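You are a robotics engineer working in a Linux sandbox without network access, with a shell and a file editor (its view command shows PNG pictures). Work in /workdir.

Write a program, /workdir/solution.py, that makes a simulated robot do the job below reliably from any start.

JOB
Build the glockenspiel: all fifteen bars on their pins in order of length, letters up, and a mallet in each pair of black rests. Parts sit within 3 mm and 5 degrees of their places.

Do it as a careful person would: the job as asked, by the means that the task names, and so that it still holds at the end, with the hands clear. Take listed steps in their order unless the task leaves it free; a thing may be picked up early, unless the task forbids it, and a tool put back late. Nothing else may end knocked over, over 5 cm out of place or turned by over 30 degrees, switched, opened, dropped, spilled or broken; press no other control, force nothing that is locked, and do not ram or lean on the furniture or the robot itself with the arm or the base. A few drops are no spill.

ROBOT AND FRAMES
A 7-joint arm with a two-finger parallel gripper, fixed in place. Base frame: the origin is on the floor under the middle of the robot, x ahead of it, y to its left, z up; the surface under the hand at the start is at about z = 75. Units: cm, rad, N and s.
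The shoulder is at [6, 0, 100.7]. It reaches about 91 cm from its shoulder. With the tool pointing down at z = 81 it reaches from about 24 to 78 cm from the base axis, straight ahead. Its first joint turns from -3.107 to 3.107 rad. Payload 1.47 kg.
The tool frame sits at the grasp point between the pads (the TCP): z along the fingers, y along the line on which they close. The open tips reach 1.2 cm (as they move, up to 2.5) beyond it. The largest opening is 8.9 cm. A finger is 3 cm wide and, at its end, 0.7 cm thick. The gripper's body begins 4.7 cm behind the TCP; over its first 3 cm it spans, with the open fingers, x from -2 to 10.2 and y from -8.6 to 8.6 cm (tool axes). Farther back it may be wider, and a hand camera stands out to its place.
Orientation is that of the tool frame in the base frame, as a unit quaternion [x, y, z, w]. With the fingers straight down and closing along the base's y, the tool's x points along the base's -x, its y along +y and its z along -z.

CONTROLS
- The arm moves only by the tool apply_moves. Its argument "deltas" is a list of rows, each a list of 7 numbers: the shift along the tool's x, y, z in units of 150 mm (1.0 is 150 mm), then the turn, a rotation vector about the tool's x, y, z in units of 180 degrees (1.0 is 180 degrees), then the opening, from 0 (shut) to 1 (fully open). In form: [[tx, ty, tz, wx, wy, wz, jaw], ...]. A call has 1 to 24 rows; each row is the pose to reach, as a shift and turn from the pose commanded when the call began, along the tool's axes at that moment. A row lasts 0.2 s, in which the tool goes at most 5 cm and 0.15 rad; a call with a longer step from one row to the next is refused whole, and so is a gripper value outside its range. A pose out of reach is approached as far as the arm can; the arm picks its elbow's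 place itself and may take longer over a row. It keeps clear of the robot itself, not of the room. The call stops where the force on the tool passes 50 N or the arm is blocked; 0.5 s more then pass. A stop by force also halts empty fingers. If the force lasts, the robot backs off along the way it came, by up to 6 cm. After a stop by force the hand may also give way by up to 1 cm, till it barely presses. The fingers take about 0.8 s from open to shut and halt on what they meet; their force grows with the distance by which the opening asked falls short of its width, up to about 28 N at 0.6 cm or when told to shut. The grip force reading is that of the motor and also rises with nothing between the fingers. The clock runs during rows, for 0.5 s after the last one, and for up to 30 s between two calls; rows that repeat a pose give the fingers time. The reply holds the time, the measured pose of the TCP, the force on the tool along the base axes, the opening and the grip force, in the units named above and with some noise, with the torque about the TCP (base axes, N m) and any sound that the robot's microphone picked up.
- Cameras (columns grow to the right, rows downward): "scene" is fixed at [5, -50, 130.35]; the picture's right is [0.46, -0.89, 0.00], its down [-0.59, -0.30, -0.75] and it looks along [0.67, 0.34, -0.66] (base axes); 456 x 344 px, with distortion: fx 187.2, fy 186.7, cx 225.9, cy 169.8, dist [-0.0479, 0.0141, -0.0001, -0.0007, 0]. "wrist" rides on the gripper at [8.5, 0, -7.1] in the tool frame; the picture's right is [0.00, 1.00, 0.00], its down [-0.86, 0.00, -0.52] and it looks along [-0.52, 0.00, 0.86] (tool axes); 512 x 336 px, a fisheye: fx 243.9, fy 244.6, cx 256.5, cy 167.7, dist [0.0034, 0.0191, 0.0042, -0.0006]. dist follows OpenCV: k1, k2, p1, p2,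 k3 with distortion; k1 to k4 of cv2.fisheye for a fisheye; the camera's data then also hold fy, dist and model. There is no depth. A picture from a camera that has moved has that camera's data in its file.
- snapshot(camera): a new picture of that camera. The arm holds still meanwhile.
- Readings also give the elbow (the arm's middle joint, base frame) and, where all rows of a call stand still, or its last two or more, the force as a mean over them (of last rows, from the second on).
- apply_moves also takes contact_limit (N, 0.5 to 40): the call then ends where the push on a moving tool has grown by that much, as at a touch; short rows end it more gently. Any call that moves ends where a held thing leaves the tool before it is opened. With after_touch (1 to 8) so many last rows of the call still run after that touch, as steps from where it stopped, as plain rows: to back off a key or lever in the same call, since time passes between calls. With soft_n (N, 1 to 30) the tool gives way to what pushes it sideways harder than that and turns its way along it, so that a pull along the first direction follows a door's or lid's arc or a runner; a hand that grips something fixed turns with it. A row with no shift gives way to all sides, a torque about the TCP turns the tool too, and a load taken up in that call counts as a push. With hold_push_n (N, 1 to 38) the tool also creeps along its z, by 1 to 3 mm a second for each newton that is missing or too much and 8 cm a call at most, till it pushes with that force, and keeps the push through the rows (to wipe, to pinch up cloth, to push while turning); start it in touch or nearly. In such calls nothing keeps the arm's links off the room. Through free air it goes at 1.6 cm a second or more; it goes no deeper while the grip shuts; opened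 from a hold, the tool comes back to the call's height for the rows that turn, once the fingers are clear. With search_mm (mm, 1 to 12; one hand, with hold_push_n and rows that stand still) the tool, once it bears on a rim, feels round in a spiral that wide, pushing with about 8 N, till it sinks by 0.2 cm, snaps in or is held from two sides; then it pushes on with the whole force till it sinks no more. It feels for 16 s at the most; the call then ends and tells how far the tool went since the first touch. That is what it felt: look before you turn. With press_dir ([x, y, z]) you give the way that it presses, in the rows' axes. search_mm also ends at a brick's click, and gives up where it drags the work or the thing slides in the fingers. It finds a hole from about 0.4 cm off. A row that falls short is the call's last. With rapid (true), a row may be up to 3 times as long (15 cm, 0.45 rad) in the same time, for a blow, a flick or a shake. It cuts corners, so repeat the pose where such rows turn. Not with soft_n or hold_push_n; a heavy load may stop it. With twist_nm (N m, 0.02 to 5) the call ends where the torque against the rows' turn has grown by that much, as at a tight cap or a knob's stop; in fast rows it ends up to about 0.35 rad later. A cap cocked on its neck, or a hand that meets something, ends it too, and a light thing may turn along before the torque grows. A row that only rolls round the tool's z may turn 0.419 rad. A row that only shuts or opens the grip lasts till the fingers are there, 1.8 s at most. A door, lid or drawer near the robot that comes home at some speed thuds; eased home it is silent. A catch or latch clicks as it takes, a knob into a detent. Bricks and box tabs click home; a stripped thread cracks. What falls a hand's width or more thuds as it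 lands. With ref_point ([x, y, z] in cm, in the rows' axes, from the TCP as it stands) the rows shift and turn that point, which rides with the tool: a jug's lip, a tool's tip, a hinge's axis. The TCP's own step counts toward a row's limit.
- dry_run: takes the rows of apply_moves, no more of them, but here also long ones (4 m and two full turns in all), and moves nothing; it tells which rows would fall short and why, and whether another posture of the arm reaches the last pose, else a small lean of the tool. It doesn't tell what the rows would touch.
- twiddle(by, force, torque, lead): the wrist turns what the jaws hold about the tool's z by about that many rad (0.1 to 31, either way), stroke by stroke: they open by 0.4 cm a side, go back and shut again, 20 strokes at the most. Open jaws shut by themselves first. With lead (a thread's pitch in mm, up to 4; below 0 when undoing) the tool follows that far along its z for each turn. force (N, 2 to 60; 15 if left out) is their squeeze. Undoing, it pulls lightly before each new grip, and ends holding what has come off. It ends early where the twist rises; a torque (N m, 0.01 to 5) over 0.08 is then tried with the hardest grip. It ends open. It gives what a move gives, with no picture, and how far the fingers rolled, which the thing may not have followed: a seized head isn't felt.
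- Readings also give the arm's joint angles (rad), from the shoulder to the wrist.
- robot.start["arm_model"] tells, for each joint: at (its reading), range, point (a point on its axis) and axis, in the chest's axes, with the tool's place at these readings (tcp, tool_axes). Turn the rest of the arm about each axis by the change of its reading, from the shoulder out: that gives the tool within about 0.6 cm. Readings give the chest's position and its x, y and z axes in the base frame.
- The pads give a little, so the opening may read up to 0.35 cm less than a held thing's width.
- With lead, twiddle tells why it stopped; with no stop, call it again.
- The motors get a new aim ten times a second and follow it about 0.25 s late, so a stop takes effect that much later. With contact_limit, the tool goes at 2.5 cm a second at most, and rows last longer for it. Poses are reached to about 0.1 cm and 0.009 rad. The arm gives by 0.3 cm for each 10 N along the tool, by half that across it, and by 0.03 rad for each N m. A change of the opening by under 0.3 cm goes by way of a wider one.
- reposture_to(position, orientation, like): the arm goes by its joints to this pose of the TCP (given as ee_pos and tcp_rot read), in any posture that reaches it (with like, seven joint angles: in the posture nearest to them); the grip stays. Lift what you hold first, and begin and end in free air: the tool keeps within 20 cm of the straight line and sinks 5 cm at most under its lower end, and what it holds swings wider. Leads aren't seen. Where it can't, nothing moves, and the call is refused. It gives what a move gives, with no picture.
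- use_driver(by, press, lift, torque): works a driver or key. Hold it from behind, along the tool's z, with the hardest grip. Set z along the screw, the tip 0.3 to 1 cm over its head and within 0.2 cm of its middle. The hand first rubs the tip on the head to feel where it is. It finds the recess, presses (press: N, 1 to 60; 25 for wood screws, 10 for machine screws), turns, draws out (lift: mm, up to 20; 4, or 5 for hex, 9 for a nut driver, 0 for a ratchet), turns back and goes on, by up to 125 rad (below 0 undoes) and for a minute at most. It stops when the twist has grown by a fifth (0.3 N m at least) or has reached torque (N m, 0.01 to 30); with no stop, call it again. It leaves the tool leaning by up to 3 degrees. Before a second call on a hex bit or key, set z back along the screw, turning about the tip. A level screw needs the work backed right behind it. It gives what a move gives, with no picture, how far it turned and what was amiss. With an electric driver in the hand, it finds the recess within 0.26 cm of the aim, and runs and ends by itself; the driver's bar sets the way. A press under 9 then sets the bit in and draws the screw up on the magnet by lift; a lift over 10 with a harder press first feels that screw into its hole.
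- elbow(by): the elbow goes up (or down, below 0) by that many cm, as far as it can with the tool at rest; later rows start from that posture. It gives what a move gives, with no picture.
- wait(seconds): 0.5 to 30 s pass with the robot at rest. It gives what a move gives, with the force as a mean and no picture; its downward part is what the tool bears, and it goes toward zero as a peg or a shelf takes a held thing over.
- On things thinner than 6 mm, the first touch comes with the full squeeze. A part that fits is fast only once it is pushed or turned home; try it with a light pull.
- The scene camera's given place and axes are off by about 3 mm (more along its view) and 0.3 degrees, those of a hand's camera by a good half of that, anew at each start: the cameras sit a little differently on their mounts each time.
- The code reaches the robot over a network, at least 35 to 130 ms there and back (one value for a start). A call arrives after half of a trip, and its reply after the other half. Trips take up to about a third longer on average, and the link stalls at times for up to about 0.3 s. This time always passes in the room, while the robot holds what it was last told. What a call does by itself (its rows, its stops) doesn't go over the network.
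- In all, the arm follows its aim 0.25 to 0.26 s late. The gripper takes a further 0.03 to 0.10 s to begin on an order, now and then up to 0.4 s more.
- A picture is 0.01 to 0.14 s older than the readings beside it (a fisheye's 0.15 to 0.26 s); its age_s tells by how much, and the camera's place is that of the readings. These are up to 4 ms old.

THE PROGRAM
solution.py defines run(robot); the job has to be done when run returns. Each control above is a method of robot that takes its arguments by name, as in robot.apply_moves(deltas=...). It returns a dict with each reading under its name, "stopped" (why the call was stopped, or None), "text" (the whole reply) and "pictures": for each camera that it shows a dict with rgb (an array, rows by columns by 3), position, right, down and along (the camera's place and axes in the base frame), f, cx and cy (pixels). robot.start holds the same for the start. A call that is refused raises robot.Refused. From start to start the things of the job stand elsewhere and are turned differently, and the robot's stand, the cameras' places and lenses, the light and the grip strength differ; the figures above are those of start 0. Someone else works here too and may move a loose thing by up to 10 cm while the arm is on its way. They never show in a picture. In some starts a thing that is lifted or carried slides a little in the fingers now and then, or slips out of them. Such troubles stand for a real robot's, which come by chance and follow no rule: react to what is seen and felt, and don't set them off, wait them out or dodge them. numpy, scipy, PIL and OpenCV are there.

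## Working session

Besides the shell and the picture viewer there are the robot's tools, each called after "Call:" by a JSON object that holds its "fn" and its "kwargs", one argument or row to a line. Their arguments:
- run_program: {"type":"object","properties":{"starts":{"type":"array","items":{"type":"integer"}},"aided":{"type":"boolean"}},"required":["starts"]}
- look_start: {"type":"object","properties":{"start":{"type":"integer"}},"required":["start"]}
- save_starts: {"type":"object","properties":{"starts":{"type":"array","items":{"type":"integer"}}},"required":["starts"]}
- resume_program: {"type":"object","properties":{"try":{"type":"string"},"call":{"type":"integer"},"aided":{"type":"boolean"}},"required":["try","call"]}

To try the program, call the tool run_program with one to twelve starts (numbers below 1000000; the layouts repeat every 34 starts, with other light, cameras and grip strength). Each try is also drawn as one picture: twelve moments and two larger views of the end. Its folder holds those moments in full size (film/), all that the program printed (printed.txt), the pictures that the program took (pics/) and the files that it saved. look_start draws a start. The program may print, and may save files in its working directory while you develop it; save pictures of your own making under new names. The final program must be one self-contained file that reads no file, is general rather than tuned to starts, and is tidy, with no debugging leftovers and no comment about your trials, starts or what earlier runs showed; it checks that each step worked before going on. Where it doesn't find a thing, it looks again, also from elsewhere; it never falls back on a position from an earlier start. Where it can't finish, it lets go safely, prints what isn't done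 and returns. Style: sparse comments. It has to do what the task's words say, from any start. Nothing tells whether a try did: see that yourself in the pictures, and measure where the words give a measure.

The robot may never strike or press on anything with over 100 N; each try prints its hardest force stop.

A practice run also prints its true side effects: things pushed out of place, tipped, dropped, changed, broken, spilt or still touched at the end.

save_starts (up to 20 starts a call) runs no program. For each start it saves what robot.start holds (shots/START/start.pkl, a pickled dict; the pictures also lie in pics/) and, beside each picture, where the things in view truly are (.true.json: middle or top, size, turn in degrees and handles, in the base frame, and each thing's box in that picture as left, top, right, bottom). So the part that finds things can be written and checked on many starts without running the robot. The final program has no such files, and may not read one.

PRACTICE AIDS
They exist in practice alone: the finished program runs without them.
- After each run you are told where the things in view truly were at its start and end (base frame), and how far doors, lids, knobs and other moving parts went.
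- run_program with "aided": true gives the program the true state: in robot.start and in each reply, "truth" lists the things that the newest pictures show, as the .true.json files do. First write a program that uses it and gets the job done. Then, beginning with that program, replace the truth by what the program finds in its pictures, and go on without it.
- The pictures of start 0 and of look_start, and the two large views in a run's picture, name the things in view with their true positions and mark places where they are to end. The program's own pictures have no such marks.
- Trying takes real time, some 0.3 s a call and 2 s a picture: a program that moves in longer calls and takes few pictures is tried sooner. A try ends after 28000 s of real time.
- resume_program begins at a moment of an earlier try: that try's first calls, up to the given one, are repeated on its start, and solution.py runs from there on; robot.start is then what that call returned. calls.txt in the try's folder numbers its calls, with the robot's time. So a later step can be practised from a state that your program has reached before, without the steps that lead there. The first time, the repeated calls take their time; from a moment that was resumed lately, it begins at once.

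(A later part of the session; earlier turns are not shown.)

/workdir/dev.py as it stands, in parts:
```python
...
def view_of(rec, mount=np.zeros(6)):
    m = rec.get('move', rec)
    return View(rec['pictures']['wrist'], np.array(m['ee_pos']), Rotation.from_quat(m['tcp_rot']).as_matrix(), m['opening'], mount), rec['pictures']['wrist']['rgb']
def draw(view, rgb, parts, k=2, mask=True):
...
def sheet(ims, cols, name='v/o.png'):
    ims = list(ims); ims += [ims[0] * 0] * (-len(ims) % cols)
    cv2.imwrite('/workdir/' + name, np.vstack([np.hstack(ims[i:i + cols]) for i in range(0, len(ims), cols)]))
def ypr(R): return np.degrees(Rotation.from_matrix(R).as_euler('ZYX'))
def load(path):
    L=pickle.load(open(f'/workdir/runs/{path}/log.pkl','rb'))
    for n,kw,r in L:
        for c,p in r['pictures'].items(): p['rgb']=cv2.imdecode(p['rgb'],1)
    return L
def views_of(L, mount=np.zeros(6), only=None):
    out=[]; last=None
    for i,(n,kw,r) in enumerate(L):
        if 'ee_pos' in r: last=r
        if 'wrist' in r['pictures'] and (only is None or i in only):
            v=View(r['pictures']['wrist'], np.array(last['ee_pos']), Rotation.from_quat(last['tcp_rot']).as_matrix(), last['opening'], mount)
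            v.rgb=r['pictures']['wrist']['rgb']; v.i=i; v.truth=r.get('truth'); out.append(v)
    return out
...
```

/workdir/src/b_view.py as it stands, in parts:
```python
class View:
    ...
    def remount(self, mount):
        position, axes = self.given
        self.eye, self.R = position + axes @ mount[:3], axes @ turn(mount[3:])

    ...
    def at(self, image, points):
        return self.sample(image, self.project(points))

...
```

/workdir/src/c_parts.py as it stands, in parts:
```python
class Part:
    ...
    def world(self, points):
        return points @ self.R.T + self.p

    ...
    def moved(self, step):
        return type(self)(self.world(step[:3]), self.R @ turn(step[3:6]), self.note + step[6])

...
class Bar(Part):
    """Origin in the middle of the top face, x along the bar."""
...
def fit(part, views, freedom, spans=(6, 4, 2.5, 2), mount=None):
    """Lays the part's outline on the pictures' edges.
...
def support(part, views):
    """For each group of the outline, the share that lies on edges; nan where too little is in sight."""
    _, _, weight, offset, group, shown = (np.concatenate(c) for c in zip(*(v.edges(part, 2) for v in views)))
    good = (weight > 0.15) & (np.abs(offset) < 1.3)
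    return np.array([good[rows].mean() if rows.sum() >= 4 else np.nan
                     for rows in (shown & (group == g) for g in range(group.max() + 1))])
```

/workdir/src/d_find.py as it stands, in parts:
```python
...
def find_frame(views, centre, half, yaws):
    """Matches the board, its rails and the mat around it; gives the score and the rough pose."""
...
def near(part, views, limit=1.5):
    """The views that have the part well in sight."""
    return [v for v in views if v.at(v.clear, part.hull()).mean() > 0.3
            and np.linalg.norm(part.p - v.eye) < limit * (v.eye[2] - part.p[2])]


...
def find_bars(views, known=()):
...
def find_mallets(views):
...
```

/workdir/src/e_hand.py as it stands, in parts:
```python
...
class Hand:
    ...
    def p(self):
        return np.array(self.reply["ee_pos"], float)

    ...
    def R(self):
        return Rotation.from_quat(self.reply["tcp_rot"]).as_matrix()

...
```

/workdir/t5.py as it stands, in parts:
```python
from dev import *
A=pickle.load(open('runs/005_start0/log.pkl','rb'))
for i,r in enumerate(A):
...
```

Call:
{"fn": "run_program", "kwargs": {
  "starts": [1,2,4,5,7,9,11,15,16,17],
  "aided": true
}}

```text
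start 1: the program ran to its end; ended at 39 s after 24 calls; force stops 0; side effects: none; picture: runs/009_start1/film.png
truly, at the start (base frame, cm): glockenspiel frame middle [41.8, 29.8, 78.5], turned -45.0 degrees; chime bar middle [58.2, 10.9, 77.2], turned -48.0 degrees; chime bar middle [15.7, 53.5, 77.2], turned -43.0 degrees; chime bar middle [69.0, 0.0, 77.2], turned -45.0 degrees; chime bar middle [22.9, 46.3, 77.2], turned -47.0 degrees; chime bar middle [61.8, 7.2, 77.2], turned -42.0 degrees; chime bar middle [12.1, 57.1, 77.2], turned -44.0 degrees; chime bar middle [65.4, 3.6, 77.2], turned -46.0 degrees; chime bar middle [19.3, 49.9, 77.2], turned -48.0 degrees; chime bar middle [75.7, 13.9, 77.2], turned -43.0 degrees; chime bar middle [22.4, 67.3, 77.2], turned -45.0 degrees; chime bar middle [72.1, 17.5, 77.2], turned -47.0 degrees; chime bar middle [33.2, 56.5, 77.2], turned -42.0 degrees; chime bar middle [79.3, 10.3, 77.2], turned -44.0 degrees; chime bar middle [26.0, 63.7, 77.2], turned -46.0 degrees; chime bar middle [68.5, 21.1, 77.2], turned -48.0 degrees
truly, at the end (base frame, cm): glockenspiel frame middle [41.8, 29.8, 78.5], turned -45.0 degrees; chime bar middle [58.2, 10.9, 77.2], turned -48.0 degrees; chime bar middle [15.7, 53.5, 77.2], turned -43.0 degrees; chime bar middle [69.0, 0.0, 77.2], turned -45.0 degrees; chime bar middle [22.9, 46.3, 77.2], turned -47.0 degrees; chime bar middle [61.8, 7.2, 77.2], turned -42.0 degrees; chime bar middle [12.1, 57.1, 77.2], turned -44.0 degrees; chime bar middle [65.4, 3.6, 77.2], turned -46.0 degrees; chime bar middle [19.3, 49.9, 77.2], turned -48.0 degrees; chime bar middle [75.7, 13.9, 77.2], turned -43.0 degrees; chime bar middle [22.4, 67.3, 77.2], turned -45.0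 degrees; chime bar middle [72.1, 17.5, 77.2], turned -47.0 degrees; chime bar middle [33.2, 56.5, 77.2], turned -42.0 degrees; chime bar middle [79.3, 10.3, 77.2], turned -44.0 degrees; chime bar middle [26.0, 63.7, 77.2], turned -46.0 degrees; chime bar middle [68.5, 21.1, 77.2], turned -48.0 degrees
[ 55.   0. 102.] [-0.037, -0.234, 0.035, 2.276, 0.009, 0.698, -0.003] None
[ 40.  35. 102.] [0.393, -0.262, 0.377, 2.283, 0.159, 0.709, -0.12] None
[0.374, -0.04, 0.52, 2.525, -0.054, 0.298, 0.159] None
[0.328, 0.133, 0.506, 2.192, -0.089, 0.833, -1.463] None
[0.391, 0.154, 0.187, 2.149, -0.037, 0.841, 1.382] None
[0.271, 0.398, 0.316, 1.787, -0.192, 1.276, -0.12] None
[0.648, 0.152, 0.211, 2.171, -0.546, 0.929, 1.993] None
0.61223024 [42.08303459 30.14016776 75.79453697] 44.93625207449637 [-0.007 -0.043 -0.088 -0.003  0.002  0.004] [0.95636364 0.97515528]
[64.  4. 95.] [0.033, 0.237, -0.033, 1.85, 0.29, 0.859, -0.953] None
[62. 27. 95.] [0.346, 0.335, 0.087, 1.742, 0.106, 0.785, -0.428] None
[42. 47. 95.] [0.728, 0.232, 0.215, 1.892, -0.14, 0.731, 0.232] None
[16. 52. 95.] [1.012, 0.063, 0.436, 2.089, -0.302, 0.778, 0.85] None

start 2: the program ran to its end; ended at 39 s after 24 calls; force stops 0; side effects: none; picture: runs/009_start2/film.png
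truly, at the start (base frame, cm): glockenspiel frame middle [35.8, 33.0, 78.5], turned -90.0 degrees; chime bar middle [34.1, 8.0, 77.2], turned -93.0 degrees; chime bar middle [34.1, 68.2, 77.2], turned -88.0 degrees; chime bar middle [34.1, -7.3, 77.2], turned -90.0 degrees; chime bar middle [34.1, 58.0, 77.2], turned -92.0 degrees; chime bar middle [34.1, 2.9, 77.2], turned -87.0 degrees; chime bar middle [34.1, 73.3, 77.2], turned -89.0 degrees; chime bar middle [34.1, -2.2, 77.2], turned -91.0 degrees; chime bar middle [34.1, 63.1, 77.2], turned -93.0 degrees; chime bar middle [48.6, -2.2, 77.2], turned -88.0 degrees; chime bar middle [48.6, 73.3, 77.2], turned -90.0 degrees; chime bar middle [48.6, 2.9, 77.2], turned -92.0 degrees; chime bar middle [48.6, 58.0, 77.2], turned -87.0 degrees; chime bar middle [48.6, -7.3, 77.2], turned -89.0 degrees; chime bar middle [48.6, 68.2, 77.2], turned -91.0 degrees; chime bar middle [48.6, 8.0, 77.2], turned -93.0 degrees
truly, at the end (base frame, cm): glockenspiel frame middle [35.8, 33.0, 78.5], turned -90.0 degrees; chime bar middle [34.1, 8.0, 77.2], turned -93.0 degrees; chime bar middle [34.1, 68.2, 77.2], turned -88.0 degrees; chime bar middle [34.1, -7.3, 77.2], turned -90.0 degrees; chime bar middle [34.1, 58.0, 77.2], turned -92.0 degrees; chime bar middle [34.1, 2.9, 77.2], turned -87.0 degrees; chime bar middle [34.1, 73.3, 77.2], turned -89.0 degrees; chime bar middle [34.1, -2.2, 77.2], turned -91.0 degrees; chime bar middle [34.1, 63.1, 77.2], turned -93.0 degrees; chime bar middle [48.6, -2.2, 77.2], turned -88.0 degrees; chime bar middle [48.6, 73.3, 77.2], turned -90.0 degrees; chime bar middle [48.6, 2.9, 77.2], turned -92.0 degrees; chime bar middle [48.6, 58.0, 77.2], turned -87.0 degrees; chime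 bar middle [48.6, -7.3, 77.2], turned -89.0 degrees; chime bar middle [48.6, 68.2, 77.2], turned -91.0 degrees; chime bar middle [48.6, 8.0, 77.2], turned -93.0 degrees
[ 55.   0. 102.] [-0.037, -0.239, 0.035, 2.278, 0.017, 0.702, -0.01] None
[ 40.  35. 102.] [0.393, -0.258, 0.384, 2.272, 0.157, 0.714, -0.113] None
[0.422, 0.225, 0.632, 2.154, -0.675, 0.728, 1.524] None
[-0.009, 0.333, 0.974, 2.075, -0.349, 0.902, -0.414] None
[0.021, -0.093, 0.703, 2.414, 0.086, 0.799, 2.234] None
[0.005, 0.054, 0.583, 2.248, 0.15, 1.101, 0.506] None
[0.429, 0.34, 0.567, 1.923, -0.405, 1.307, 2.752] None
0.5523819 [36.35228374 32.9682141  75.76581825] -0.037424011485511735 [-0.028  0.029  0.199 -0.003  0.003  0.002] [0.94362745 0.98101266]
[33. -1. 95.] [0.278, -1.054, -0.305, 2.902, -0.346, 0.993, 0.23] None
[48. 17. 95.] [0.483, -0.204, -0.059, 2.388, -0.213, 0.691, 0.569] None
[48. 45. 95.] [0.784, 0.37, 0.122, 1.662, -0.346, 0.948, 1.073] None
[33. 65. 95.] [1.197, 0.836, 0.164, 0.902, -0.424, 1.347, 1.386] None

start 4: the program ran to its end; ended at 39 s after 24 calls; force stops 0; side effects: none; picture: runs/009_start4/film.png
truly, at the start (base frame, cm): glockenspiel frame middle [35.8, 18.0, 78.5], turned -90.0 degrees; chime bar middle [34.1, -7.0, 77.2], turned -93.0 degrees; chime bar middle [34.1, 53.2, 77.2], turned -88.0 degrees; chime bar middle [34.1, -22.3, 77.2], turned -90.0 degrees; chime bar middle [34.1, 43.0, 77.2], turned -92.0 degrees; chime bar middle [34.1, -12.1, 77.2], turned -87.0 degrees; chime bar middle [34.1, 58.3, 77.2], turned -89.0 degrees; chime bar middle [34.1, -17.2, 77.2], turned -91.0 degrees; chime bar middle [34.1, 48.1, 77.2], turned -93.0 degrees; chime bar middle [48.6, -17.2, 77.2], turned -88.0 degrees; chime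 bar middle [48.6, 58.3, 77.2], turned -90.0 degrees; chime bar middle [48.6, -12.1, 77.2], turned -92.0 degrees; chime bar middle [48.6, 43.0, 77.2], turned -87.0 degrees; chime bar middle [48.6, -22.3, 77.2], turned -89.0 degrees; chime bar middle [48.6, 53.2, 77.2], turned -91.0 degrees; chime bar middle [48.6, -7.0, 77.2], turned -93.0 degrees
truly, at the end (base frame, cm): glockenspiel frame middle [35.8, 18.0, 78.5], turned -90.0 degrees; chime bar middle [34.1, -7.0, 77.2], turned -93.0 degrees; chime bar middle [34.1, 53.2, 77.2], turned -88.0 degrees; chime bar middle [34.1, -22.3, 77.2], turned -90.0 degrees; chime bar middle [34.1, 43.0, 77.2], turned -92.0 degrees; chime bar middle [34.1, -12.1, 77.2], turned -87.0 degrees; chime bar middle [34.1, 58.3, 77.2], turned -89.0 degrees; chime bar middle [34.1, -17.2, 77.2], turned -91.0 degrees; chime bar middle [34.1, 48.1, 77.2], turned -93.0 degrees; chime bar middle [48.6, -17.2, 77.2], turned -88.0 degrees; chime bar middle [48.6, 58.3, 77.2], turned -90.0 degrees; chime bar middle [48.6, -12.1, 77.2], turned -92.0 degrees; chime bar middle [48.6, 43.0, 77.2], turned -87.0 degrees; chime bar middle [48.6, -22.3, 77.2], turned -89.0 degrees; chime bar middle [48.6, 53.2, 77.2], turned -91.0 degrees; chime bar middle [48.6, -7.0, 77.2], turned -93.0 degrees
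[ 55.   0. 102.] [-0.019, -0.237, 0.019, 2.274, 0.003, 0.71, -0.003] None
[ 40.  35. 102.] [0.41, -0.26, 0.365, 2.276, 0.154, 0.714, -0.117] None
[0.049, -0.25, 0.777, 2.623, -0.19, 0.466, 1.0] None
[0.33, -0.134, 0.344, 2.475, 0.063, 0.791, -0.935] None
[-0.14, -0.394, 0.536, 2.67, 0.267, 0.833, 1.759] None
[-0.017, -0.148, 0.26, 2.456, 0.122, 1.126, 0.168] None
[0.019, -0.058, 0.691, 2.372, -0.295, 1.1, 2.457] None
0.49879047 [36.29740716 18.04204244 75.7747806 ] -0.07357157600261904 [ 0.036  0.135  0.    -0.005  0.003 -0.003] [0.95662651 0.98148148]
[ 33. -16.  95.] [0.04, -0.911, -0.632, 2.766, -0.45, 0.937, -0.218] None
[48.  2. 95.] [0.386, -0.346, -0.328, 2.517, -0.209, 0.667, 0.213] None
[48. 30. 95.] [0.572, 0.028, 0.103, 2.124, -0.271, 0.775, 0.855] None
[34. 52. 95.] [0.963, 0.333, 0.248, 1.698, -0.415, 1.045, 1.398] None

start 5: the program ran to its end; ended at 40 s after 24 calls; force stops 0; side effects: none; picture: runs/009_start5/film.png
truly, at the start (base frame, cm): glockenspiel frame middle [35.8, 23.0, 78.5], turned -90.0 degrees; chime bar middle [34.1, -2.0, 77.2], turned -93.0 degrees; chime bar middle [34.1, 58.2, 77.2], turned -88.0 degrees; chime bar middle [34.1, -17.3, 77.2], turned -90.0 degrees; chime bar middle [34.1, 48.0, 77.2], turned -92.0 degrees; chime bar middle [34.1, -7.1, 77.2], turned -87.0 degrees; chime bar middle [34.1, 63.3, 77.2], turned -89.0 degrees; chime bar middle [34.1, -12.2, 77.2], turned -91.0 degrees; chime bar middle [34.1, 53.1, 77.2], turned -93.0 degrees; chime bar middle [48.6, -12.2, 77.2], turned -88.0 degrees; chime bar middle [48.6, 63.3, 77.2], turned -90.0 degrees; chime bar middle [48.6, -7.1, 77.2], turned -92.0 degrees; chime bar middle [48.6, 48.0, 77.2], turned -87.0 degrees; chime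 bar middle [48.6, -17.3, 77.2], turned -89.0 degrees; chime bar middle [48.6, 58.2, 77.2], turned -91.0 degrees; chime bar middle [48.6, -2.0, 77.2], turned -93.0 degrees
truly, at the end (base frame, cm): glockenspiel frame middle [35.8, 23.0, 78.5], turned -90.0 degrees; chime bar middle [34.1, -2.0, 77.2], turned -93.0 degrees; chime bar middle [34.1, 58.2, 77.2], turned -88.0 degrees; chime bar middle [34.1, -17.3, 77.2], turned -90.0 degrees; chime bar middle [34.1, 48.0, 77.2], turned -92.0 degrees; chime bar middle [34.1, -7.1, 77.2], turned -87.0 degrees; chime bar middle [34.1, 63.3, 77.2], turned -89.0 degrees; chime bar middle [34.1, -12.2, 77.2], turned -91.0 degrees; chime bar middle [34.1, 53.1, 77.2], turned -93.0 degrees; chime bar middle [48.6, -12.2, 77.2], turned -88.0 degrees; chime bar middle [48.6, 63.3, 77.2], turned -90.0 degrees; chime bar middle [48.6, -7.1, 77.2], turned -92.0 degrees; chime bar middle [48.6, 48.0, 77.2], turned -87.0 degrees; chime bar middle [48.6, -17.3, 77.2], turned -89.0 degrees; chime bar middle [48.6, 58.2, 77.2], turned -91.0 degrees; chime bar middle [48.6, -2.0, 77.2], turned -93.0 degrees
[ 55.   0. 102.] [-0.058, -0.237, 0.051, 2.278, 0.024, 0.7, -0.024] None
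[ 40.  35. 102.] [0.372, -0.257, 0.403, 2.269, 0.157, 0.717, -0.115] None
[0.089, -0.096, 0.796, 2.487, -0.4, 0.532, 1.216] None
[0.197, -0.031, 0.564, 2.365, 0.03, 0.801, -0.831] None
[-0.178, -0.34, 0.689, 2.602, 0.293, 0.826, 1.857] None
[-0.066, -0.106, 0.431, 2.407, 0.162, 1.119, 0.267] None
[0.094, 0.08, 0.717, 2.241, -0.354, 1.166, 2.583] None
0.5860544 [36.38608673 22.9545696  75.80568633] 0.06663835260683322 [ 0.027  0.123  0.124 -0.002 -0.    -0.003] [0.96947497 0.98076923]
[ 33. -11.  96.] [0.079, -0.976, -0.511, 2.833, -0.417, 0.955, -0.087] None
[48.  7. 96.] [0.398, -0.323, -0.206, 2.491, -0.199, 0.682, 0.333] None
[48. 35. 96.] [0.595, 0.127, 0.166, 1.997, -0.312, 0.826, 0.949] None
[33. 57. 96.] [1.018, 0.497, 0.255, 1.463, -0.449, 1.138, 1.419] None

start 7: the program ran to its end; ended at 40 s after 24 calls; force stops 0; side effects: none; picture: runs/009_start7/film.png
truly, at the start (base frame, cm): glockenspiel frame middle [35.8, 28.0, 78.5], turned -90.0 degrees; chime bar middle [34.1, 3.0, 77.2], turned -93.0 degrees; chime bar middle [34.1, 63.2, 77.2], turned -88.0 degrees; chime bar middle [34.1, -12.3, 77.2], turned -90.0 degrees; chime bar middle [34.1, 53.0, 77.2], turned -92.0 degrees; chime bar middle [34.1, -2.1, 77.2], turned -87.0 degrees; chime bar middle [34.1, 68.3, 77.2], turned -89.0 degrees; chime bar middle [34.1, -7.2, 77.2], turned -91.0 degrees; chime bar middle [34.1, 58.1, 77.2], turned -93.0 degrees; chime bar middle [48.6, -7.2, 77.2], turned -88.0 degrees; chime bar middle [48.6, 68.3, 77.2], turned -90.0 degrees; chime bar middle [48.6, -2.1, 77.2], turned -92.0 degrees; chime bar middle [48.6, 53.0, 77.2], turned -87.0 degrees; chime bar middle [48.6, -12.3, 77.2], turned -89.0 degrees; chime bar middle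 [48.6, 63.2, 77.2], turned -91.0 degrees; chime bar middle [48.6, 3.0, 77.2], turned -93.0 degrees
truly, at the end (base frame, cm): glockenspiel frame middle [35.8, 28.0, 78.5], turned -90.0 degrees; chime bar middle [34.1, 3.0, 77.2], turned -93.0 degrees; chime bar middle [34.1, 63.2, 77.2], turned -88.0 degrees; chime bar middle [34.1, -12.3, 77.2], turned -90.0 degrees; chime bar middle [34.1, 53.0, 77.2], turned -92.0 degrees; chime bar middle [34.1, -2.1, 77.2], turned -87.0 degrees; chime bar middle [34.1, 68.3, 77.2], turned -89.0 degrees; chime bar middle [34.1, -7.2, 77.2], turned -91.0 degrees; chime bar middle [34.1, 58.1, 77.2], turned -93.0 degrees; chime bar middle [48.6, -7.2, 77.2], turned -88.0 degrees; chime bar middle [48.6, 68.3, 77.2], turned -90.0 degrees; chime bar middle [48.6, -2.1, 77.2], turned -92.0 degrees; chime bar middle [48.6, 53.0, 77.2], turned -87.0 degrees; chime bar middle [48.6, -12.3, 77.2], turned -89.0 degrees; chime bar middle [48.6, 63.2, 77.2], turned -91.0 degrees; chime bar middle [48.6, 3.0, 77.2], turned -93.0 degrees
[ 55.   0. 102.] [0.0, -0.236, -0.002, 2.274, 0.0, 0.7, 0.002] None
[ 40.  35. 102.] [0.38, -0.264, 0.398, 2.274, 0.155, 0.717, -0.11] None
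[0.246, 0.077, 0.726, 2.33, -0.597, 0.628, 1.429] None
[0.049, 0.11, 0.805, 2.241, -0.106, 0.822, -0.648] None
[-0.197, -0.26, 0.822, 2.524, 0.26, 0.81, 1.995] None
[-0.112, -0.042, 0.586, 2.34, 0.18, 1.112, 0.367] None
[0.222, 0.208, 0.688, 2.103, -0.393, 1.23, 2.688] None
0.578025 [36.26444663 27.96548621 75.8270526 ] 0.0016604421112800592 [-0.088  0.031  0.151 -0.003  0.004  0.002] [0.95588235 0.98101266]
[33. -6. 96.] [0.126, -1.04, -0.375, 2.889, -0.346, 0.979, 0.031] None
[48. 12. 96.] [0.389, -0.274, -0.08, 2.456, -0.175, 0.681, 0.428] None
[48. 40. 96.] [0.611, 0.244, 0.234, 1.836, -0.356, 0.894, 1.031] None
[33. 62. 96.] [1.093, 0.689, 0.248, 1.155, -0.468, 1.253, 1.414] None

start 9: the program ran to its end; ended at 40 s after 24 calls; force stops 0; side effects: none; picture: runs/009_start9/film.png
truly, at the start (base frame, cm): glockenspiel frame middle [34.5, 15.8, 78.5], turned 93.0 degrees; chime bar middle [34.1, -7.0, 77.2], turned -93.0 degrees; chime bar middle [34.1, 53.2, 77.2], turned -88.0 degrees; chime bar middle [34.1, -22.3, 77.2], turned -90.0 degrees; chime bar middle [34.1, 43.0, 77.2], turned -92.0 degrees; chime bar middle [34.1, -12.1, 77.2], turned -87.0 degrees; chime bar middle [34.1, 58.3, 77.2], turned -89.0 degrees; chime bar middle [34.1, -17.2, 77.2], turned -91.0 degrees; chime bar middle [34.1, 48.1, 77.2], turned -93.0 degrees; chime bar middle [48.6, -17.2, 77.2], turned -88.0 degrees; chime bar middle [48.6, 58.3, 77.2], turned -90.0 degrees; chime bar middle [48.6, -12.1, 77.2], turned -92.0 degrees; chime bar middle [48.6, 43.0, 77.2], turned -87.0 degrees; chime bar middle [48.6, -22.3, 77.2], turned -89.0 degrees; chime bar middle [48.6, 53.2, 77.2], turned -91.0 degrees; chime bar middle [48.6, -7.0, 77.2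], turned -93.0 degrees
truly, at the end (base frame, cm): glockenspiel frame middle [34.5, 15.8, 78.5], turned 93.0 degrees; chime bar middle [34.1, -7.0, 77.2], turned -93.0 degrees; chime bar middle [34.1, 53.2, 77.2], turned -88.0 degrees; chime bar middle [34.1, -22.3, 77.2], turned -90.0 degrees; chime bar middle [34.1, 43.0, 77.2], turned -92.0 degrees; chime bar middle [34.1, -12.1, 77.2], turned -87.0 degrees; chime bar middle [34.1, 58.3, 77.2], turned -89.0 degrees; chime bar middle [34.1, -17.2, 77.2], turned -91.0 degrees; chime bar middle [34.1, 48.1, 77.2], turned -93.0 degrees; chime bar middle [48.6, -17.2, 77.2], turned -88.0 degrees; chime bar middle [48.6, 58.3, 77.2], turned -90.0 degrees; chime bar middle [48.6, -12.1, 77.2], turned -92.0 degrees; chime bar middle [48.6, 43.0, 77.2], turned -87.0 degrees; chime bar middle [48.6, -22.3, 77.2], turned -89.0 degrees; chime bar middle [48.6, 53.2, 77.2], turned -91.0 degrees; chime bar middle [48.6, -7.0, 77.2], turned -93.0 degrees
[ 55.   0. 102.] [-0.042, -0.232, 0.04, 2.271, 0.012, 0.705, -0.005] None
[ 40.  35. 102.] [0.389, -0.255, 0.389, 2.274, 0.154, 0.705, -0.112] None
[0.171, -0.422, 0.7, 2.775, 0.033, 0.447, 0.784] None
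[0.501, -0.257, 0.164, 2.599, 0.058, 0.794, -1.005] None
[-0.117, -0.501, 0.461, 2.758, 0.288, 0.862, 1.62] None
[0.033, -0.223, 0.162, 2.532, 0.086, 1.129, 0.089] None
[-0.11, -0.248, 0.806, 2.515, -0.171, 1.04, 2.285] None
0.54093647 [34.06667821 15.76587937 75.86132616] -176.97064934726407 [-0.091 -0.082  0.113 -0.002  0.003 -0.001] [0.94743276 0.98373984]
[ 33. -18.  96.] [0.037, -0.878, -0.7, 2.719, -0.447, 0.937, -0.346] None
[47.  0. 96.] [0.365, -0.419, -0.356, 2.56, -0.209, 0.684, 0.113] None
[45. 28. 96.] [0.574, -0.091, 0.108, 2.257, -0.244, 0.745, 0.792] None
[29. 50. 96.] [0.855, 0.202, 0.4, 1.888, -0.429, 0.995, 1.415] None

start 11: the program ran to its end; ended at 39 s after 24 calls; force stops 0; side effects: none; picture: runs/009_start11/film.png
truly, at the start (base frame, cm): glockenspiel frame middle [35.8, 28.0, 78.5], turned -90.0 degrees; chime bar middle [34.1, 3.0, 77.2], turned -93.0 degrees; chime bar middle [34.1, 63.2, 77.2], turned -88.0 degrees; chime bar middle [34.1, -12.3, 77.2], turned -90.0 degrees; chime bar middle [34.1, 53.0, 77.2], turned -92.0 degrees; chime bar middle [34.1, -2.1, 77.2], turned -87.0 degrees; chime bar middle [34.1, 68.3, 77.2], turned -89.0 degrees; chime bar middle [34.1, -7.2, 77.2], turned -91.0 degrees; chime bar middle [34.1, 58.1, 77.2], turned -93.0 degrees; chime bar middle [48.6, -7.2, 77.2], turned -88.0 degrees; chime bar middle [48.6, 68.3, 77.2], turned -90.0 degrees; chime bar middle [48.6, -2.1, 77.2], turned -92.0 degrees; chime bar middle [48.6, 53.0, 77.2], turned -87.0 degrees; chime bar middle [48.6, -12.3, 77.2], turned -89.0 degrees; chime bar middle [48.6, 63.2, 77.2], turned -91.0 degrees; chime bar middle [48.6, 3.0, 77.2], turned -93.0 degrees
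truly, at the end (base frame, cm): glockenspiel frame middle [35.8, 28.0, 78.5], turned -90.0 degrees; chime bar middle [34.1, 3.0, 77.2], turned -93.0 degrees; chime bar middle [34.1, 63.2, 77.2], turned -88.0 degrees; chime bar middle [34.1, -12.3, 77.2], turned -90.0 degrees; chime bar middle [34.1, 53.0, 77.2], turned -92.0 degrees; chime bar middle [34.1, -2.1, 77.2], turned -87.0 degrees; chime bar middle [34.1, 68.3, 77.2], turned -89.0 degrees; chime bar middle [34.1, -7.2, 77.2], turned -91.0 degrees; chime bar middle [34.1, 58.1, 77.2], turned -93.0 degrees; chime bar middle [48.6, -7.2, 77.2], turned -88.0 degrees; chime bar middle [48.6, 68.3, 77.2], turned -90.0 degrees; chime bar middle [48.6, -2.1, 77.2], turned -92.0 degrees; chime bar middle [48.6, 53.0, 77.2], turned -87.0 degrees; chime bar middle [48.6, -12.3, 77.2], turned -89.0 degrees; chime bar middle [48.6, 63.2, 77.2], turned -91.0 degrees; chime bar middle [48.6, 3.0, 77.2], turned -93.0 degrees
[ 55.   0. 102.] [-0.04, -0.241, 0.037, 2.278, 0.01, 0.703, -0.005] None
[ 40.  35. 102.] [0.389, -0.253, 0.387, 2.271, 0.15, 0.709, -0.106] None
[0.276, 0.091, 0.7, 2.309, -0.599, 0.644, 1.431] None
[0.059, 0.129, 0.805, 2.224, -0.131, 0.833, -0.621] None
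[-0.176, -0.236, 0.808, 2.506, 0.236, 0.817, 2.03] None
[-0.094, -0.033, 0.581, 2.332, 0.176, 1.11, 0.387] None
[0.208, 0.236, 0.714, 2.08, -0.41, 1.246, 2.709] None
0.5817738 [36.31158995 28.0780386  75.83153225] -0.04317229588136336 [ 0.202  0.198 -0.187 -0.002  0.002  0.001] [0.96139928 0.975     ]
[33. -6. 96.] [0.134, -1.044, -0.377, 2.89, -0.351, 0.981, 0.049] None
[48. 12. 96.] [0.398, -0.271, -0.086, 2.452, -0.182, 0.679, 0.442] None
[48. 40. 96.] [0.621, 0.251, 0.225, 1.836, -0.36, 0.887, 1.044] None
[33. 62. 96.] [1.101, 0.7, 0.237, 1.14, -0.464, 1.257, 1.415] None

start 15: the program ran to its end; ended at 39 s after 24 calls; force stops 0; side effects: none; picture: runs/009_start15/film.png
truly, at the start (base frame, cm): glockenspiel frame middle [35.8, 28.0, 78.5], turned -90.0 degrees; chime bar middle [34.1, 3.0, 77.2], turned -93.0 degrees; chime bar middle [34.1, 63.2, 77.2], turned -88.0 degrees; chime bar middle [34.1, -12.3, 77.2], turned -90.0 degrees; chime bar middle [34.1, 53.0, 77.2], turned -92.0 degrees; chime bar middle [34.1, -2.1, 77.2], turned -87.0 degrees; chime bar middle [34.1, 68.3, 77.2], turned -89.0 degrees; chime bar middle [34.1, -7.2, 77.2], turned -91.0 degrees; chime bar middle [34.1, 58.1, 77.2], turned -93.0 degrees; chime bar middle [48.6, -7.2, 77.2], turned -88.0 degrees; chime bar middle [48.6, 68.3, 77.2], turned -90.0 degrees; chime bar middle [48.6, -2.1, 77.2], turned -92.0 degrees; chime bar middle [48.6, 53.0, 77.2], turned -87.0 degrees; chime bar middle [48.6, -12.3, 77.2], turned -89.0 degrees; chime bar middle [48.6, 63.2, 77.2], turned -91.0 degrees; chime bar middle [48.6, 3.0, 77.2], turned -93.0 degrees
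truly, at the end (base frame, cm): glockenspiel frame middle [35.8, 28.0, 78.5], turned -90.0 degrees; chime bar middle [34.1, 3.0, 77.2], turned -93.0 degrees; chime bar middle [34.1, 63.2, 77.2], turned -88.0 degrees; chime bar middle [34.1, -12.3, 77.2], turned -90.0 degrees; chime bar middle [34.1, 53.0, 77.2], turned -92.0 degrees; chime bar middle [34.1, -2.1, 77.2], turned -87.0 degrees; chime bar middle [34.1, 68.3, 77.2], turned -89.0 degrees; chime bar middle [34.1, -7.2, 77.2], turned -91.0 degrees; chime bar middle [34.1, 58.1, 77.2], turned -93.0 degrees; chime bar middle [48.6, -7.2, 77.2], turned -88.0 degrees; chime bar middle [48.6, 68.3, 77.2], turned -90.0 degrees; chime bar middle [48.6, -2.1, 77.2], turned -92.0 degrees; chime bar middle [48.6, 53.0, 77.2], turned -87.0 degrees; chime bar middle [48.6, -12.3, 77.2], turned -89.0 degrees; chime bar middle [48.6, 63.2, 77.2], turned -91.0 degrees; chime bar middle [48.6, 3.0, 77.2], turned -93.0 degrees
[ 55.   0. 102.] [-0.012, -0.239, 0.009, 2.278, 0.01, 0.703, -0.009] None
[ 40.  35. 102.] [0.412, -0.248, 0.365, 2.265, 0.145, 0.714, -0.105] None
[0.298, 0.086, 0.677, 2.32, -0.6, 0.637, 1.435] None
[-0.005, 0.127, 0.864, 2.231, -0.129, 0.833, -0.628] None
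[-0.206, -0.26, 0.834, 2.517, 0.267, 0.817, 1.995] None
[-0.117, -0.042, 0.599, 2.342, 0.178, 1.108, 0.375] None
[0.218, 0.213, 0.693, 2.096, -0.391, 1.236, 2.691] None
0.5614373 [36.28526749 27.93289684 75.82065047] 0.12176200161830934 [ 0.046  0.056  0.169 -0.002  0.006 -0.004] [0.96437346 0.96774194]
[33. -6. 96.] [0.127, -1.033, -0.382, 2.885, -0.349, 0.97, 0.031] None
[48. 12. 96.] [0.414, -0.283, -0.11, 2.459, -0.188, 0.682, 0.435] None
[48. 40. 96.] [0.632, 0.239, 0.209, 1.847, -0.353, 0.883, 1.031] None
[33. 62. 96.] [1.073, 0.686, 0.276, 1.173, -0.49, 1.246, 1.428] None

start 16: the program ran to its end; ended at 42 s after 24 calls; force stops 0; side effects: none; picture: runs/009_start16/film.png
truly, at the start (base frame, cm): glockenspiel frame middle [40.8, 28.0, 78.5], turned -90.0 degrees; chime bar middle [39.1, 3.0, 77.2], turned -93.0 degrees; chime bar middle [39.1, 63.2, 77.2], turned -88.0 degrees; chime bar middle [39.1, -12.3, 77.2], turned -90.0 degrees; chime bar middle [39.1, 53.0, 77.2], turned -92.0 degrees; chime bar middle [39.1, -2.1, 77.2], turned -87.0 degrees; chime bar middle [39.1, 68.3, 77.2], turned -89.0 degrees; chime bar middle [39.1, -7.2, 77.2], turned -91.0 degrees; chime bar middle [39.1, 58.1, 77.2], turned -93.0 degrees; chime bar middle [53.6, -7.2, 77.2], turned -88.0 degrees; chime bar middle [53.6, 68.3, 77.2], turned -90.0 degrees; chime bar middle [53.6, -2.1, 77.2], turned -92.0 degrees; chime bar middle [53.6, 53.0, 77.2], turned -87.0 degrees; chime bar middle [53.6, -12.3, 77.2], turned -89.0 degrees; chime bar middle [53.6, 63.2, 77.2], turned -91.0 degrees; chime bar middle [53.6, 3.0, 77.2], turned -93.0 degrees
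truly, at the end (base frame, cm): glockenspiel frame middle [40.8, 28.0, 78.5], turned -90.0 degrees; chime bar middle [39.1, 3.0, 77.2], turned -93.0 degrees; chime bar middle [39.1, 63.2, 77.2], turned -88.0 degrees; chime bar middle [39.1, -12.3, 77.2], turned -90.0 degrees; chime bar middle [39.1, 53.0, 77.2], turned -92.0 degrees; chime bar middle [39.1, -2.1, 77.2], turned -87.0 degrees; chime bar middle [39.1, 68.3, 77.2], turned -89.0 degrees; chime bar middle [39.1, -7.2, 77.2], turned -91.0 degrees; chime bar middle [39.1, 58.1, 77.2], turned -93.0 degrees; chime bar middle [53.6, -7.2, 77.2], turned -88.0 degrees; chime bar middle [53.6, 68.3, 77.2], turned -90.0 degrees; chime bar middle [53.6, -2.1, 77.2], turned -92.0 degrees; chime bar middle [53.6, 53.0, 77.2], turned -87.0 degrees; chime bar middle [53.6, -12.3, 77.2], turned -89.0 degrees; chime bar middle [53.6, 63.2, 77.2], turned -91.0 degrees; chime bar middle [53.6, 3.0, 77.2], turned -93.0 degrees
[ 55.   0. 102.] [-0.033, -0.237, 0.035, 2.276, 0.009, 0.705, -0.003] None
[ 40.  35. 102.] [0.396, -0.264, 0.377, 2.276, 0.159, 0.716, -0.119] None
[0.323, 0.168, 0.564, 2.224, -0.623, 0.637, 1.346] None
[-0.044, 0.274, 0.848, 2.1, -0.264, 0.876, -0.616] None
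[-0.012, -0.054, 0.567, 2.386, 0.04, 0.799, 2.098] None
[-0.068, 0.12, 0.506, 2.173, 0.077, 1.136, 0.401] None
[0.346, 0.297, 0.497, 1.969, -0.426, 1.255, 2.62] None
0.6105339 [41.36775706 28.01116752 75.77975983] 0.017155680692249556 [ 0.046 -0.175 -0.024 -0.004  0.     0.001] [0.9384058 0.98125  ]
[38. -6. 95.] [0.182, -0.77, -0.382, 2.773, -0.307, 0.817, 0.037] None
[53. 12. 95.] [0.403, -0.112, -0.122, 2.292, -0.155, 0.677, 0.382] None
[53. 40. 95.] [0.67, 0.368, 0.11, 1.667, -0.314, 0.915, 0.934] None
[38. 62. 95.] [1.108, 0.777, 0.122, 1.005, -0.382, 1.269, 1.285] None

start 17: the program ran to its end; ended at 41 s after 24 calls; force stops 0; side effects: none; picture: runs/009_start17/film.png
truly, at the start (base frame, cm): glockenspiel frame middle [35.8, 33.0, 78.5], turned -90.0 degrees; chime bar middle [34.1, 8.0, 77.2], turned -93.0 degrees; chime bar middle [34.1, 68.2, 77.2], turned -88.0 degrees; chime bar middle [34.1, -7.3, 77.2], turned -90.0 degrees; chime bar middle [34.1, 58.0, 77.2], turned -92.0 degrees; chime bar middle [34.1, 2.9, 77.2], turned -87.0 degrees; chime bar middle [34.1, 73.3, 77.2], turned -89.0 degrees; chime bar middle [34.1, -2.2, 77.2], turned -91.0 degrees; chime bar middle [34.1, 63.1, 77.2], turned -93.0 degrees; chime bar middle [48.6, -2.2, 77.2], turned -88.0 degrees; chime bar middle [48.6, 73.3, 77.2], turned -90.0 degrees; chime bar middle [48.6, 2.9, 77.2], turned -92.0 degrees; chime bar middle [48.6, 58.0, 77.2], turned -87.0 degrees; chime bar middle [48.6, -7.3, 77.2], turned -89.0 degrees; chime bar middle [48.6, 68.2, 77.2], turned -91.0 degrees; chime bar middle [48.6, 8.0, 77.2], turned -93.0 degrees
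truly, at the end (base frame, cm): glockenspiel frame middle [35.8, 33.0, 78.5], turned -90.0 degrees; chime bar middle [34.1, 8.0, 77.2], turned -93.0 degrees; chime bar middle [34.1, 68.2, 77.2], turned -88.0 degrees; chime bar middle [34.1, -7.3, 77.2], turned -90.0 degrees; chime bar middle [34.1, 58.0, 77.2], turned -92.0 degrees; chime bar middle [34.1, 2.9, 77.2], turned -87.0 degrees; chime bar middle [34.1, 73.3, 77.2], turned -89.0 degrees; chime bar middle [34.1, -2.2, 77.2], turned -91.0 degrees; chime bar middle [34.1, 63.1, 77.2], turned -93.0 degrees; chime bar middle [48.6, -2.2, 77.2], turned -88.0 degrees; chime bar middle [48.6, 73.3, 77.2], turned -90.0 degrees; chime bar middle [48.6, 2.9, 77.2], turned -92.0 degrees; chime bar middle [48.6, 58.0, 77.2], turned -87.0 degrees; chime bar middle [48.6, -7.3, 77.2], turned -89.0 degrees; chime bar middle [48.6, 68.2, 77.2], turned -91.0 degrees; chime bar middle [48.6, 8.0, 77.2], turned -93.0 degrees
[ 55.   0. 102.] [-0.037, -0.232, 0.038, 2.269, 0.007, 0.707, -0.003] None
[ 40.  35. 102.] [0.391, -0.253, 0.386, 2.269, 0.152, 0.707, -0.11] None
[0.428, 0.227, 0.63, 2.154, -0.681, 0.733, 1.536] None
[-0.003, 0.33, 0.972, 2.075, -0.347, 0.904, -0.408] None
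[0.014, -0.103, 0.712, 2.421, 0.096, 0.799, 2.227] None
[0.007, 0.045, 0.585, 2.258, 0.157, 1.1, 0.504] None
[0.426, 0.335, 0.572, 1.932, -0.405, 1.304, 2.761] None
0.60792214 [36.31877024 32.93769106 75.76596438] -0.06577683499930892 [ 0.007 -0.058  0.149 -0.001  0.006  0.002] [0.94871795 0.98101266]
[33. -1. 95.] [0.276, -1.063, -0.305, 2.908, -0.347, 0.995, 0.234] None
[48. 17. 95.] [0.485, -0.209, -0.063, 2.386, -0.209, 0.7, 0.567] None
[48. 45. 95.] [0.782, 0.365, 0.122, 1.665, -0.34, 0.949, 1.072] None
[33. 65. 95.] [1.197, 0.841, 0.162, 0.89, -0.421, 1.351, 1.382] None
```

```bash
cd /workdir && cat >> dev.py <<'EOF'
S10=[1, 2, 4, 5, 7, 9, 11, 15, 16, 17]
def truth_of(V):
    T={}
    for v in V:
        for t in v.truth or []: T[(t['name'],tuple(t['size']) if t['name']!='mallet' else round(t['centre'][0]))]=t
    return list(T.values())
def calib(V):
    mount=np.zeros(6)
    sc,F=find_frame(V[1:3],np.array([30,10.]),60,np.radians(np.arange(0,360,4)))
    F=fit(F,V[1:3],[1,1,0,0,0,.05,0]); F=fit(F,V[3:8],[1,1,.3,0,0,.1,0],spans=(12,8,6,4,2.5,2),mount=mount)
    for v in V: v.remount(mount)
    return F,mount
EOF
cat > t7.py <<'EOF'
from dev import *
import time
ims=[]
for s in S10:
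    L=load(f'009_start{s}'); V=views_of(L); T=truth_of(V); F,mount=calib(V)
    W=V[8:]+V[1:3]
    t1=time.time(); B=find_bars(W); t2=time.time(); M=find_mallets(W); t3=time.time()
    TB=sorted([t for t in T if 'bar' in t['name']],key=lambda t:-t['size'][1])
    e=[]
    for b in B:
        k=np.argmin([np.linalg.norm(b.p-t['centre']) for t in TB]); e.append(np.r_[b.p-TB[k]['centre']-[0,0,.3],b.note-k,k])
    e=np.array(e)
    print(s,round(t2-t1,1),round(t3-t2,1),len(B),len(TB),sorted(set(range(15))-set(e[:,4].astype(int))),np.abs(e[:,:4]).max(0),e[:,:4].mean(0))
    for m in M: print('    mallet',m.p,m.world(-10.1*X),ypr(m.R),support(m,near(m,W)),len(near(m,W)))
    for t in T:
        if t['name']=='mallet': print('   T',t)
    k=np.argmin([min(np.linalg.norm(m.world(-10*X)-v.eye)-m.p[2]*-5 for m in M) for v in V[9:11]]) if M else 0
    v=V[9+k]; ims.append(draw(v,v.rgb,M,k=1.5,mask=False)[:330])
sheet(ims,2)
EOF
python t7.py
```

```text
1 0.9 0.3 15 15 [] [0.152 0.09  0.095 0.168] [-0.103  0.043  0.007  0.055]
    mallet [69.052 33.268 75.911] [61.277 39.713 75.784] [-39.661  -0.721  -0.007] [0.988 0.688] 5
    mallet [44.159 46.493 77.448] [51.272 39.325 77.282] [134.778  -0.938  -0.115] [1.   0.93] 4
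2 1.0 0.3 15 15 [] [0.644 0.324 1.677 1.91 ] [0.144 0.014 0.269 0.219]
    mallet [53.05  22.914 77.509] [53.035 33.014 77.491] [-89.915  -0.103  -0.004] [1.    0.948] 5
    mallet [49.38  43.047 77.478] [49.351 32.947 77.504] [89.833  0.148 -0.031] [1.    0.961] 4
4 0.8 0.3 15 15 [] [0.279 0.333 1.092 1.441] [0.023 0.061 0.072 0.095]
    mallet [58.695  3.109 76.053] [58.972 -6.98  75.668] [91.575 -2.186 -0.019] [1.    0.996] 4
    mallet [50.595 32.909 76.786] [51.208 22.835 76.416] [93.479 -2.099 -0.026] [1.    0.904] 4
5 1.1 0.3 16 15 [] [0.194 0.578 2.332 2.836] [ 0.058 -0.067  0.202 -0.122]
    mallet [58.183  8.97  76.004] [55.536 18.714 76.278] [-74.802   1.556   0.003] [0.988 0.982] 5
    mallet [49.426 33.022 77.471] [49.391 22.922 77.493] [89.798  0.124 -0.094] [1.    0.952] 5
7 1.0 0.3 15 15 [] [0.097 0.027 0.053 0.167] [-0.08  -0.003 -0.011  0.028]
    mallet [56.361 27.071 76.047] [55.99  37.155 75.631] [-87.895  -2.362  -0.004] [1.    0.812] 4
    mallet [49.274 38.038 77.519] [49.243 27.939 77.363] [89.825 -0.885 -0.05 ] [1.    0.942] 4
9 0.9 0.3 15 15 [] [0.361 0.05  0.879 1.347] [ 0.067 -0.017  0.1    0.126]
    mallet [53.091  7.924 77.451] [53.064 18.021 77.664] [-89.847   1.21   -0.042] [1.    0.943] 5
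    mallet [56.931 -4.633 75.81 ] [57.526  5.444 75.466] [-93.379  -1.952  -0.019] [1.    0.875] 2
11 0.9 0.3 15 15 [] [0.031 0.199 0.082 0.156] [-0.006  0.147 -0.014  0.018]
    mallet [56.903 21.689 76.009] [57.103 11.613 75.349] [91.136 -3.747  0.044] [1.    0.854] 4
    mallet [49.352 38.182 77.47 ] [49.327 28.083 77.344] [89.855 -0.713 -0.11 ] [1.    0.951] 4
15 0.8 0.3 15 15 [] [0.302 0.544 0.695 1.128] [-0.004 -0.08   0.086  0.161]
    mallet [57.22  38.096 75.904] [56.725 28.013 76.217] [87.193  1.778  0.002] [0.988 0.762] 5
    mallet [49.327 37.978 77.482] [49.308 27.878 77.514] [89.889  0.18  -0.046] [1.    0.955] 4
16 0.8 0.3 15 15 [] [0.114 0.06  0.12  0.268] [0.06  0.023 0.021 0.017]
    mallet [62.601 18.627 75.911] [62.354 28.722 75.739] [-88.598  -0.976  -0.008] [0.975 0.833] 4
    mallet [54.38  38.12  77.471] [54.368 28.02  77.417] [89.927 -0.305 -0.108] [1.    0.944] 5
17 0.9 0.3 15 15 [] [0.322 0.139 0.681 1.209] [ 0.053 -0.058  0.044  0.133]
    mallet [58.237 41.612 75.823] [57.404 31.566 75.2  ] [85.264 -3.533 -0.013] [0.967 0.65 ] 3
    mallet [49.36  43.021 77.471] [49.33  32.922 77.394] [89.829 -0.438 -0.036] [1.    0.965] 4
```

View /workdir/v/o.png

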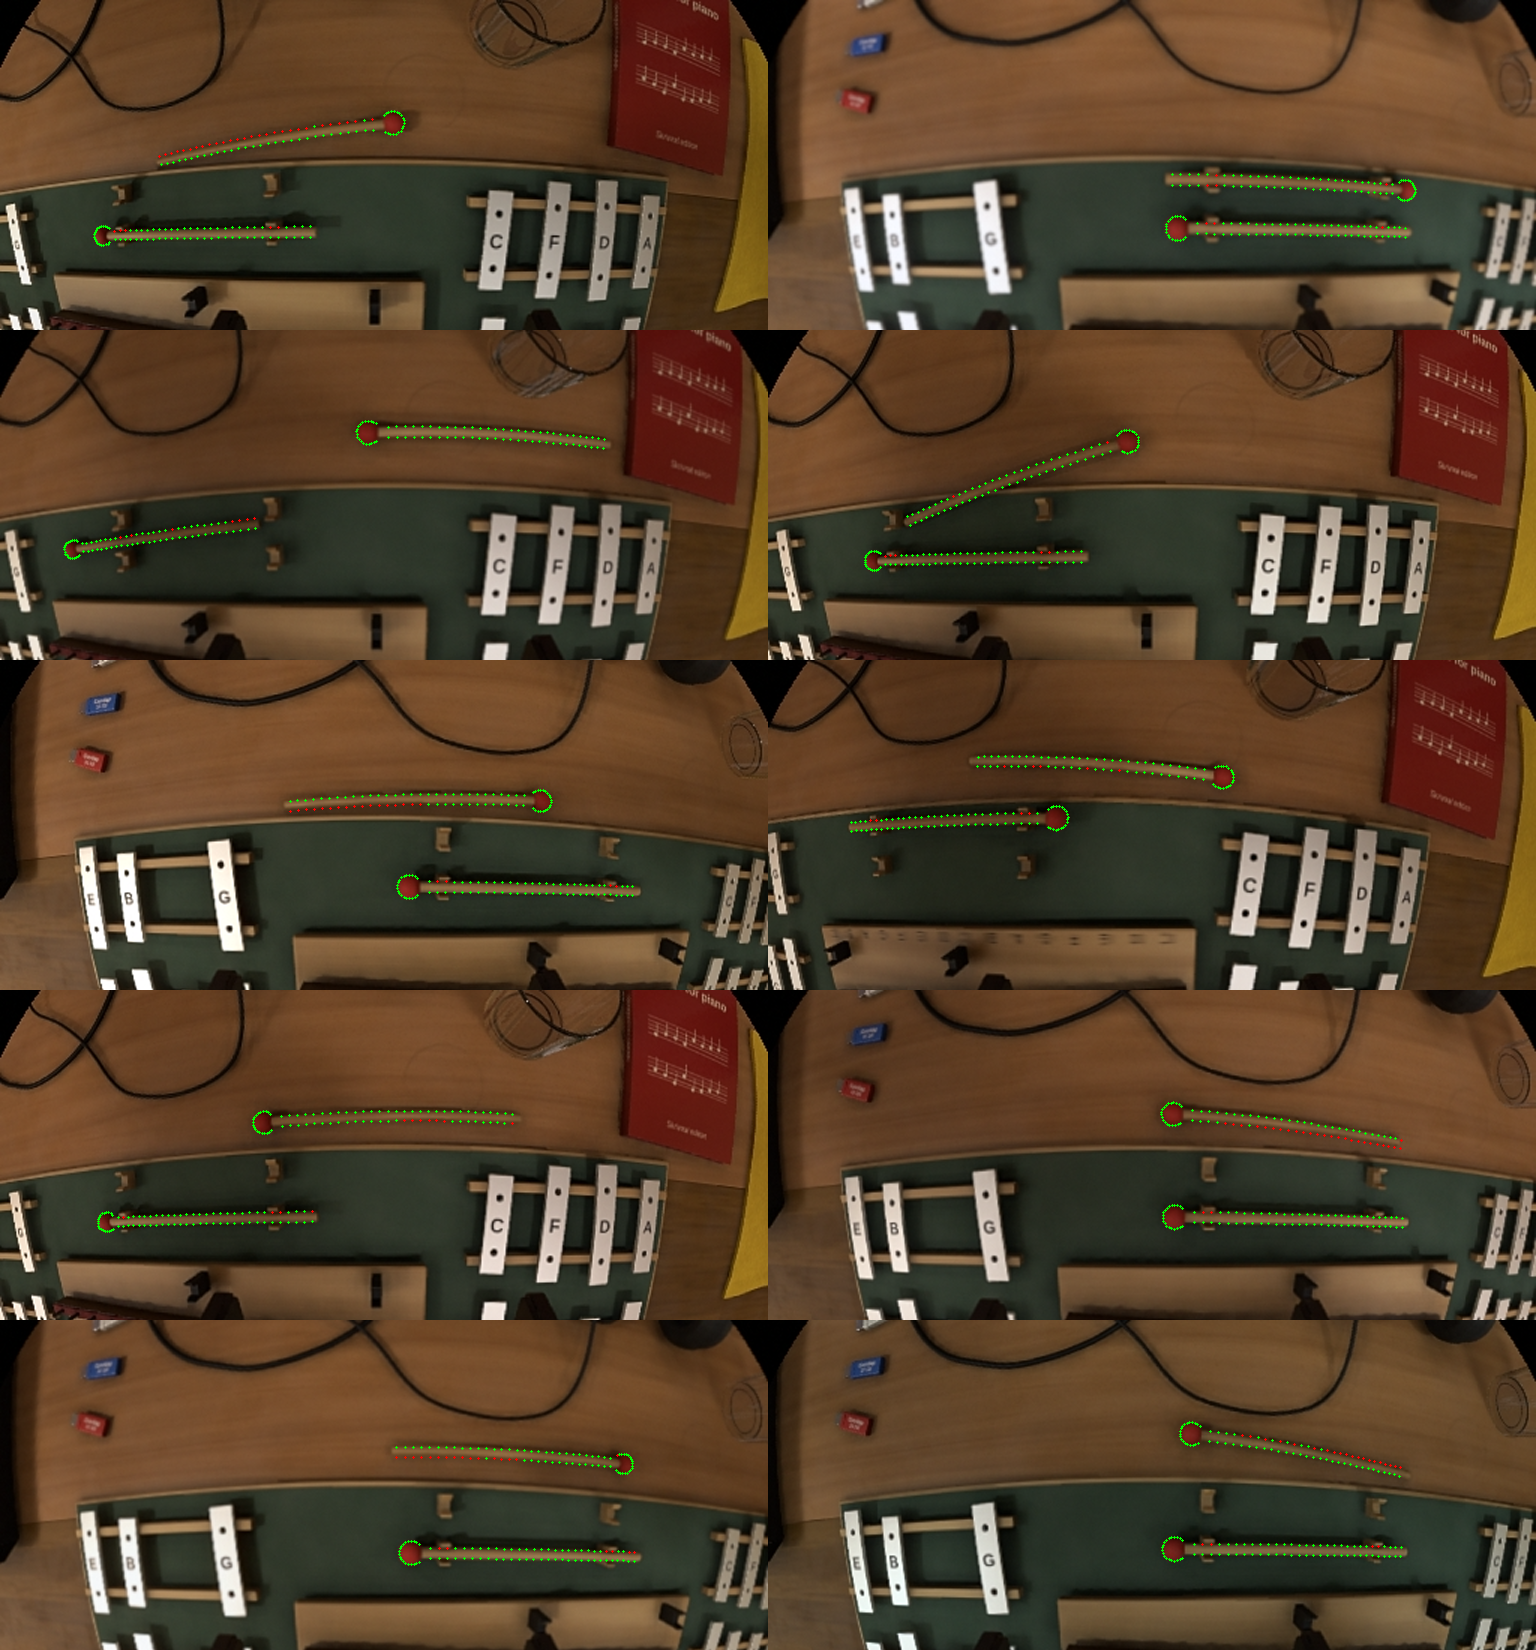

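```bash
cd /workdir && cat > t9.py <<'EOF'
from dev import *
ims=[]
def patch(v,b,k=0.025):
    u=np.arange(-1,1.001,k); x,y=np.meshgrid(-u,-u,indexing='ij')
    return v.at(v.light,b.world(np.dstack([x,y,0*x])))
rows=[]
for s in (1,2,9,16):
    L=load(f'009_start{s}'); V=views_of(L); F,mount=calib(V); W=V[8:]+V[1:3]
    B=sorted(find_bars(W),key=lambda b:b.note); row=[]
    for b in B[:15]:
        if b.R[0,0]<0: b=b.moved([0,0,0,0,0,np.pi,0])
        v=min(near(b,V),key=lambda v:np.linalg.norm(v.eye-b.p)); b=fit(b,[v],[.5,.5,0,0,0,.05,0]); p=patch(v,b); row.append(np.uint8(np.clip(p/np.percentile(p,90)*220,0,255)))
    rows+=row
A=pickle.load(open('runs/005_start0/log.pkl','rb'))
row=[]
for i,p,n in ((9,[44.1,-7],0),(9,[44.1,-12.1],4),(9,[44.1,-17.2],6),(9,[44.1,-22.3],2),(11,[58.6,-7],14),(11,[58.6,-12.1],10),(11,[58.6,-17.2],8),(4,[44.1,43],3)):
    v,rgb=view_of(A[i]); b=fit(Bar(p+[77.5],np.eye(3),n),[v],[.5,.5,0,0,0,.1,0],spans=(10,6,4,2.5,2)); p=patch(v,b); row.append(np.uint8(np.clip(p/np.percentile(p,90)*220,0,255)))
sheet([cv2.resize(r,None,fx=1.25,fy=1.25) for r in rows+row],15)
EOF
python t9.py
```

```text
(no output)
```

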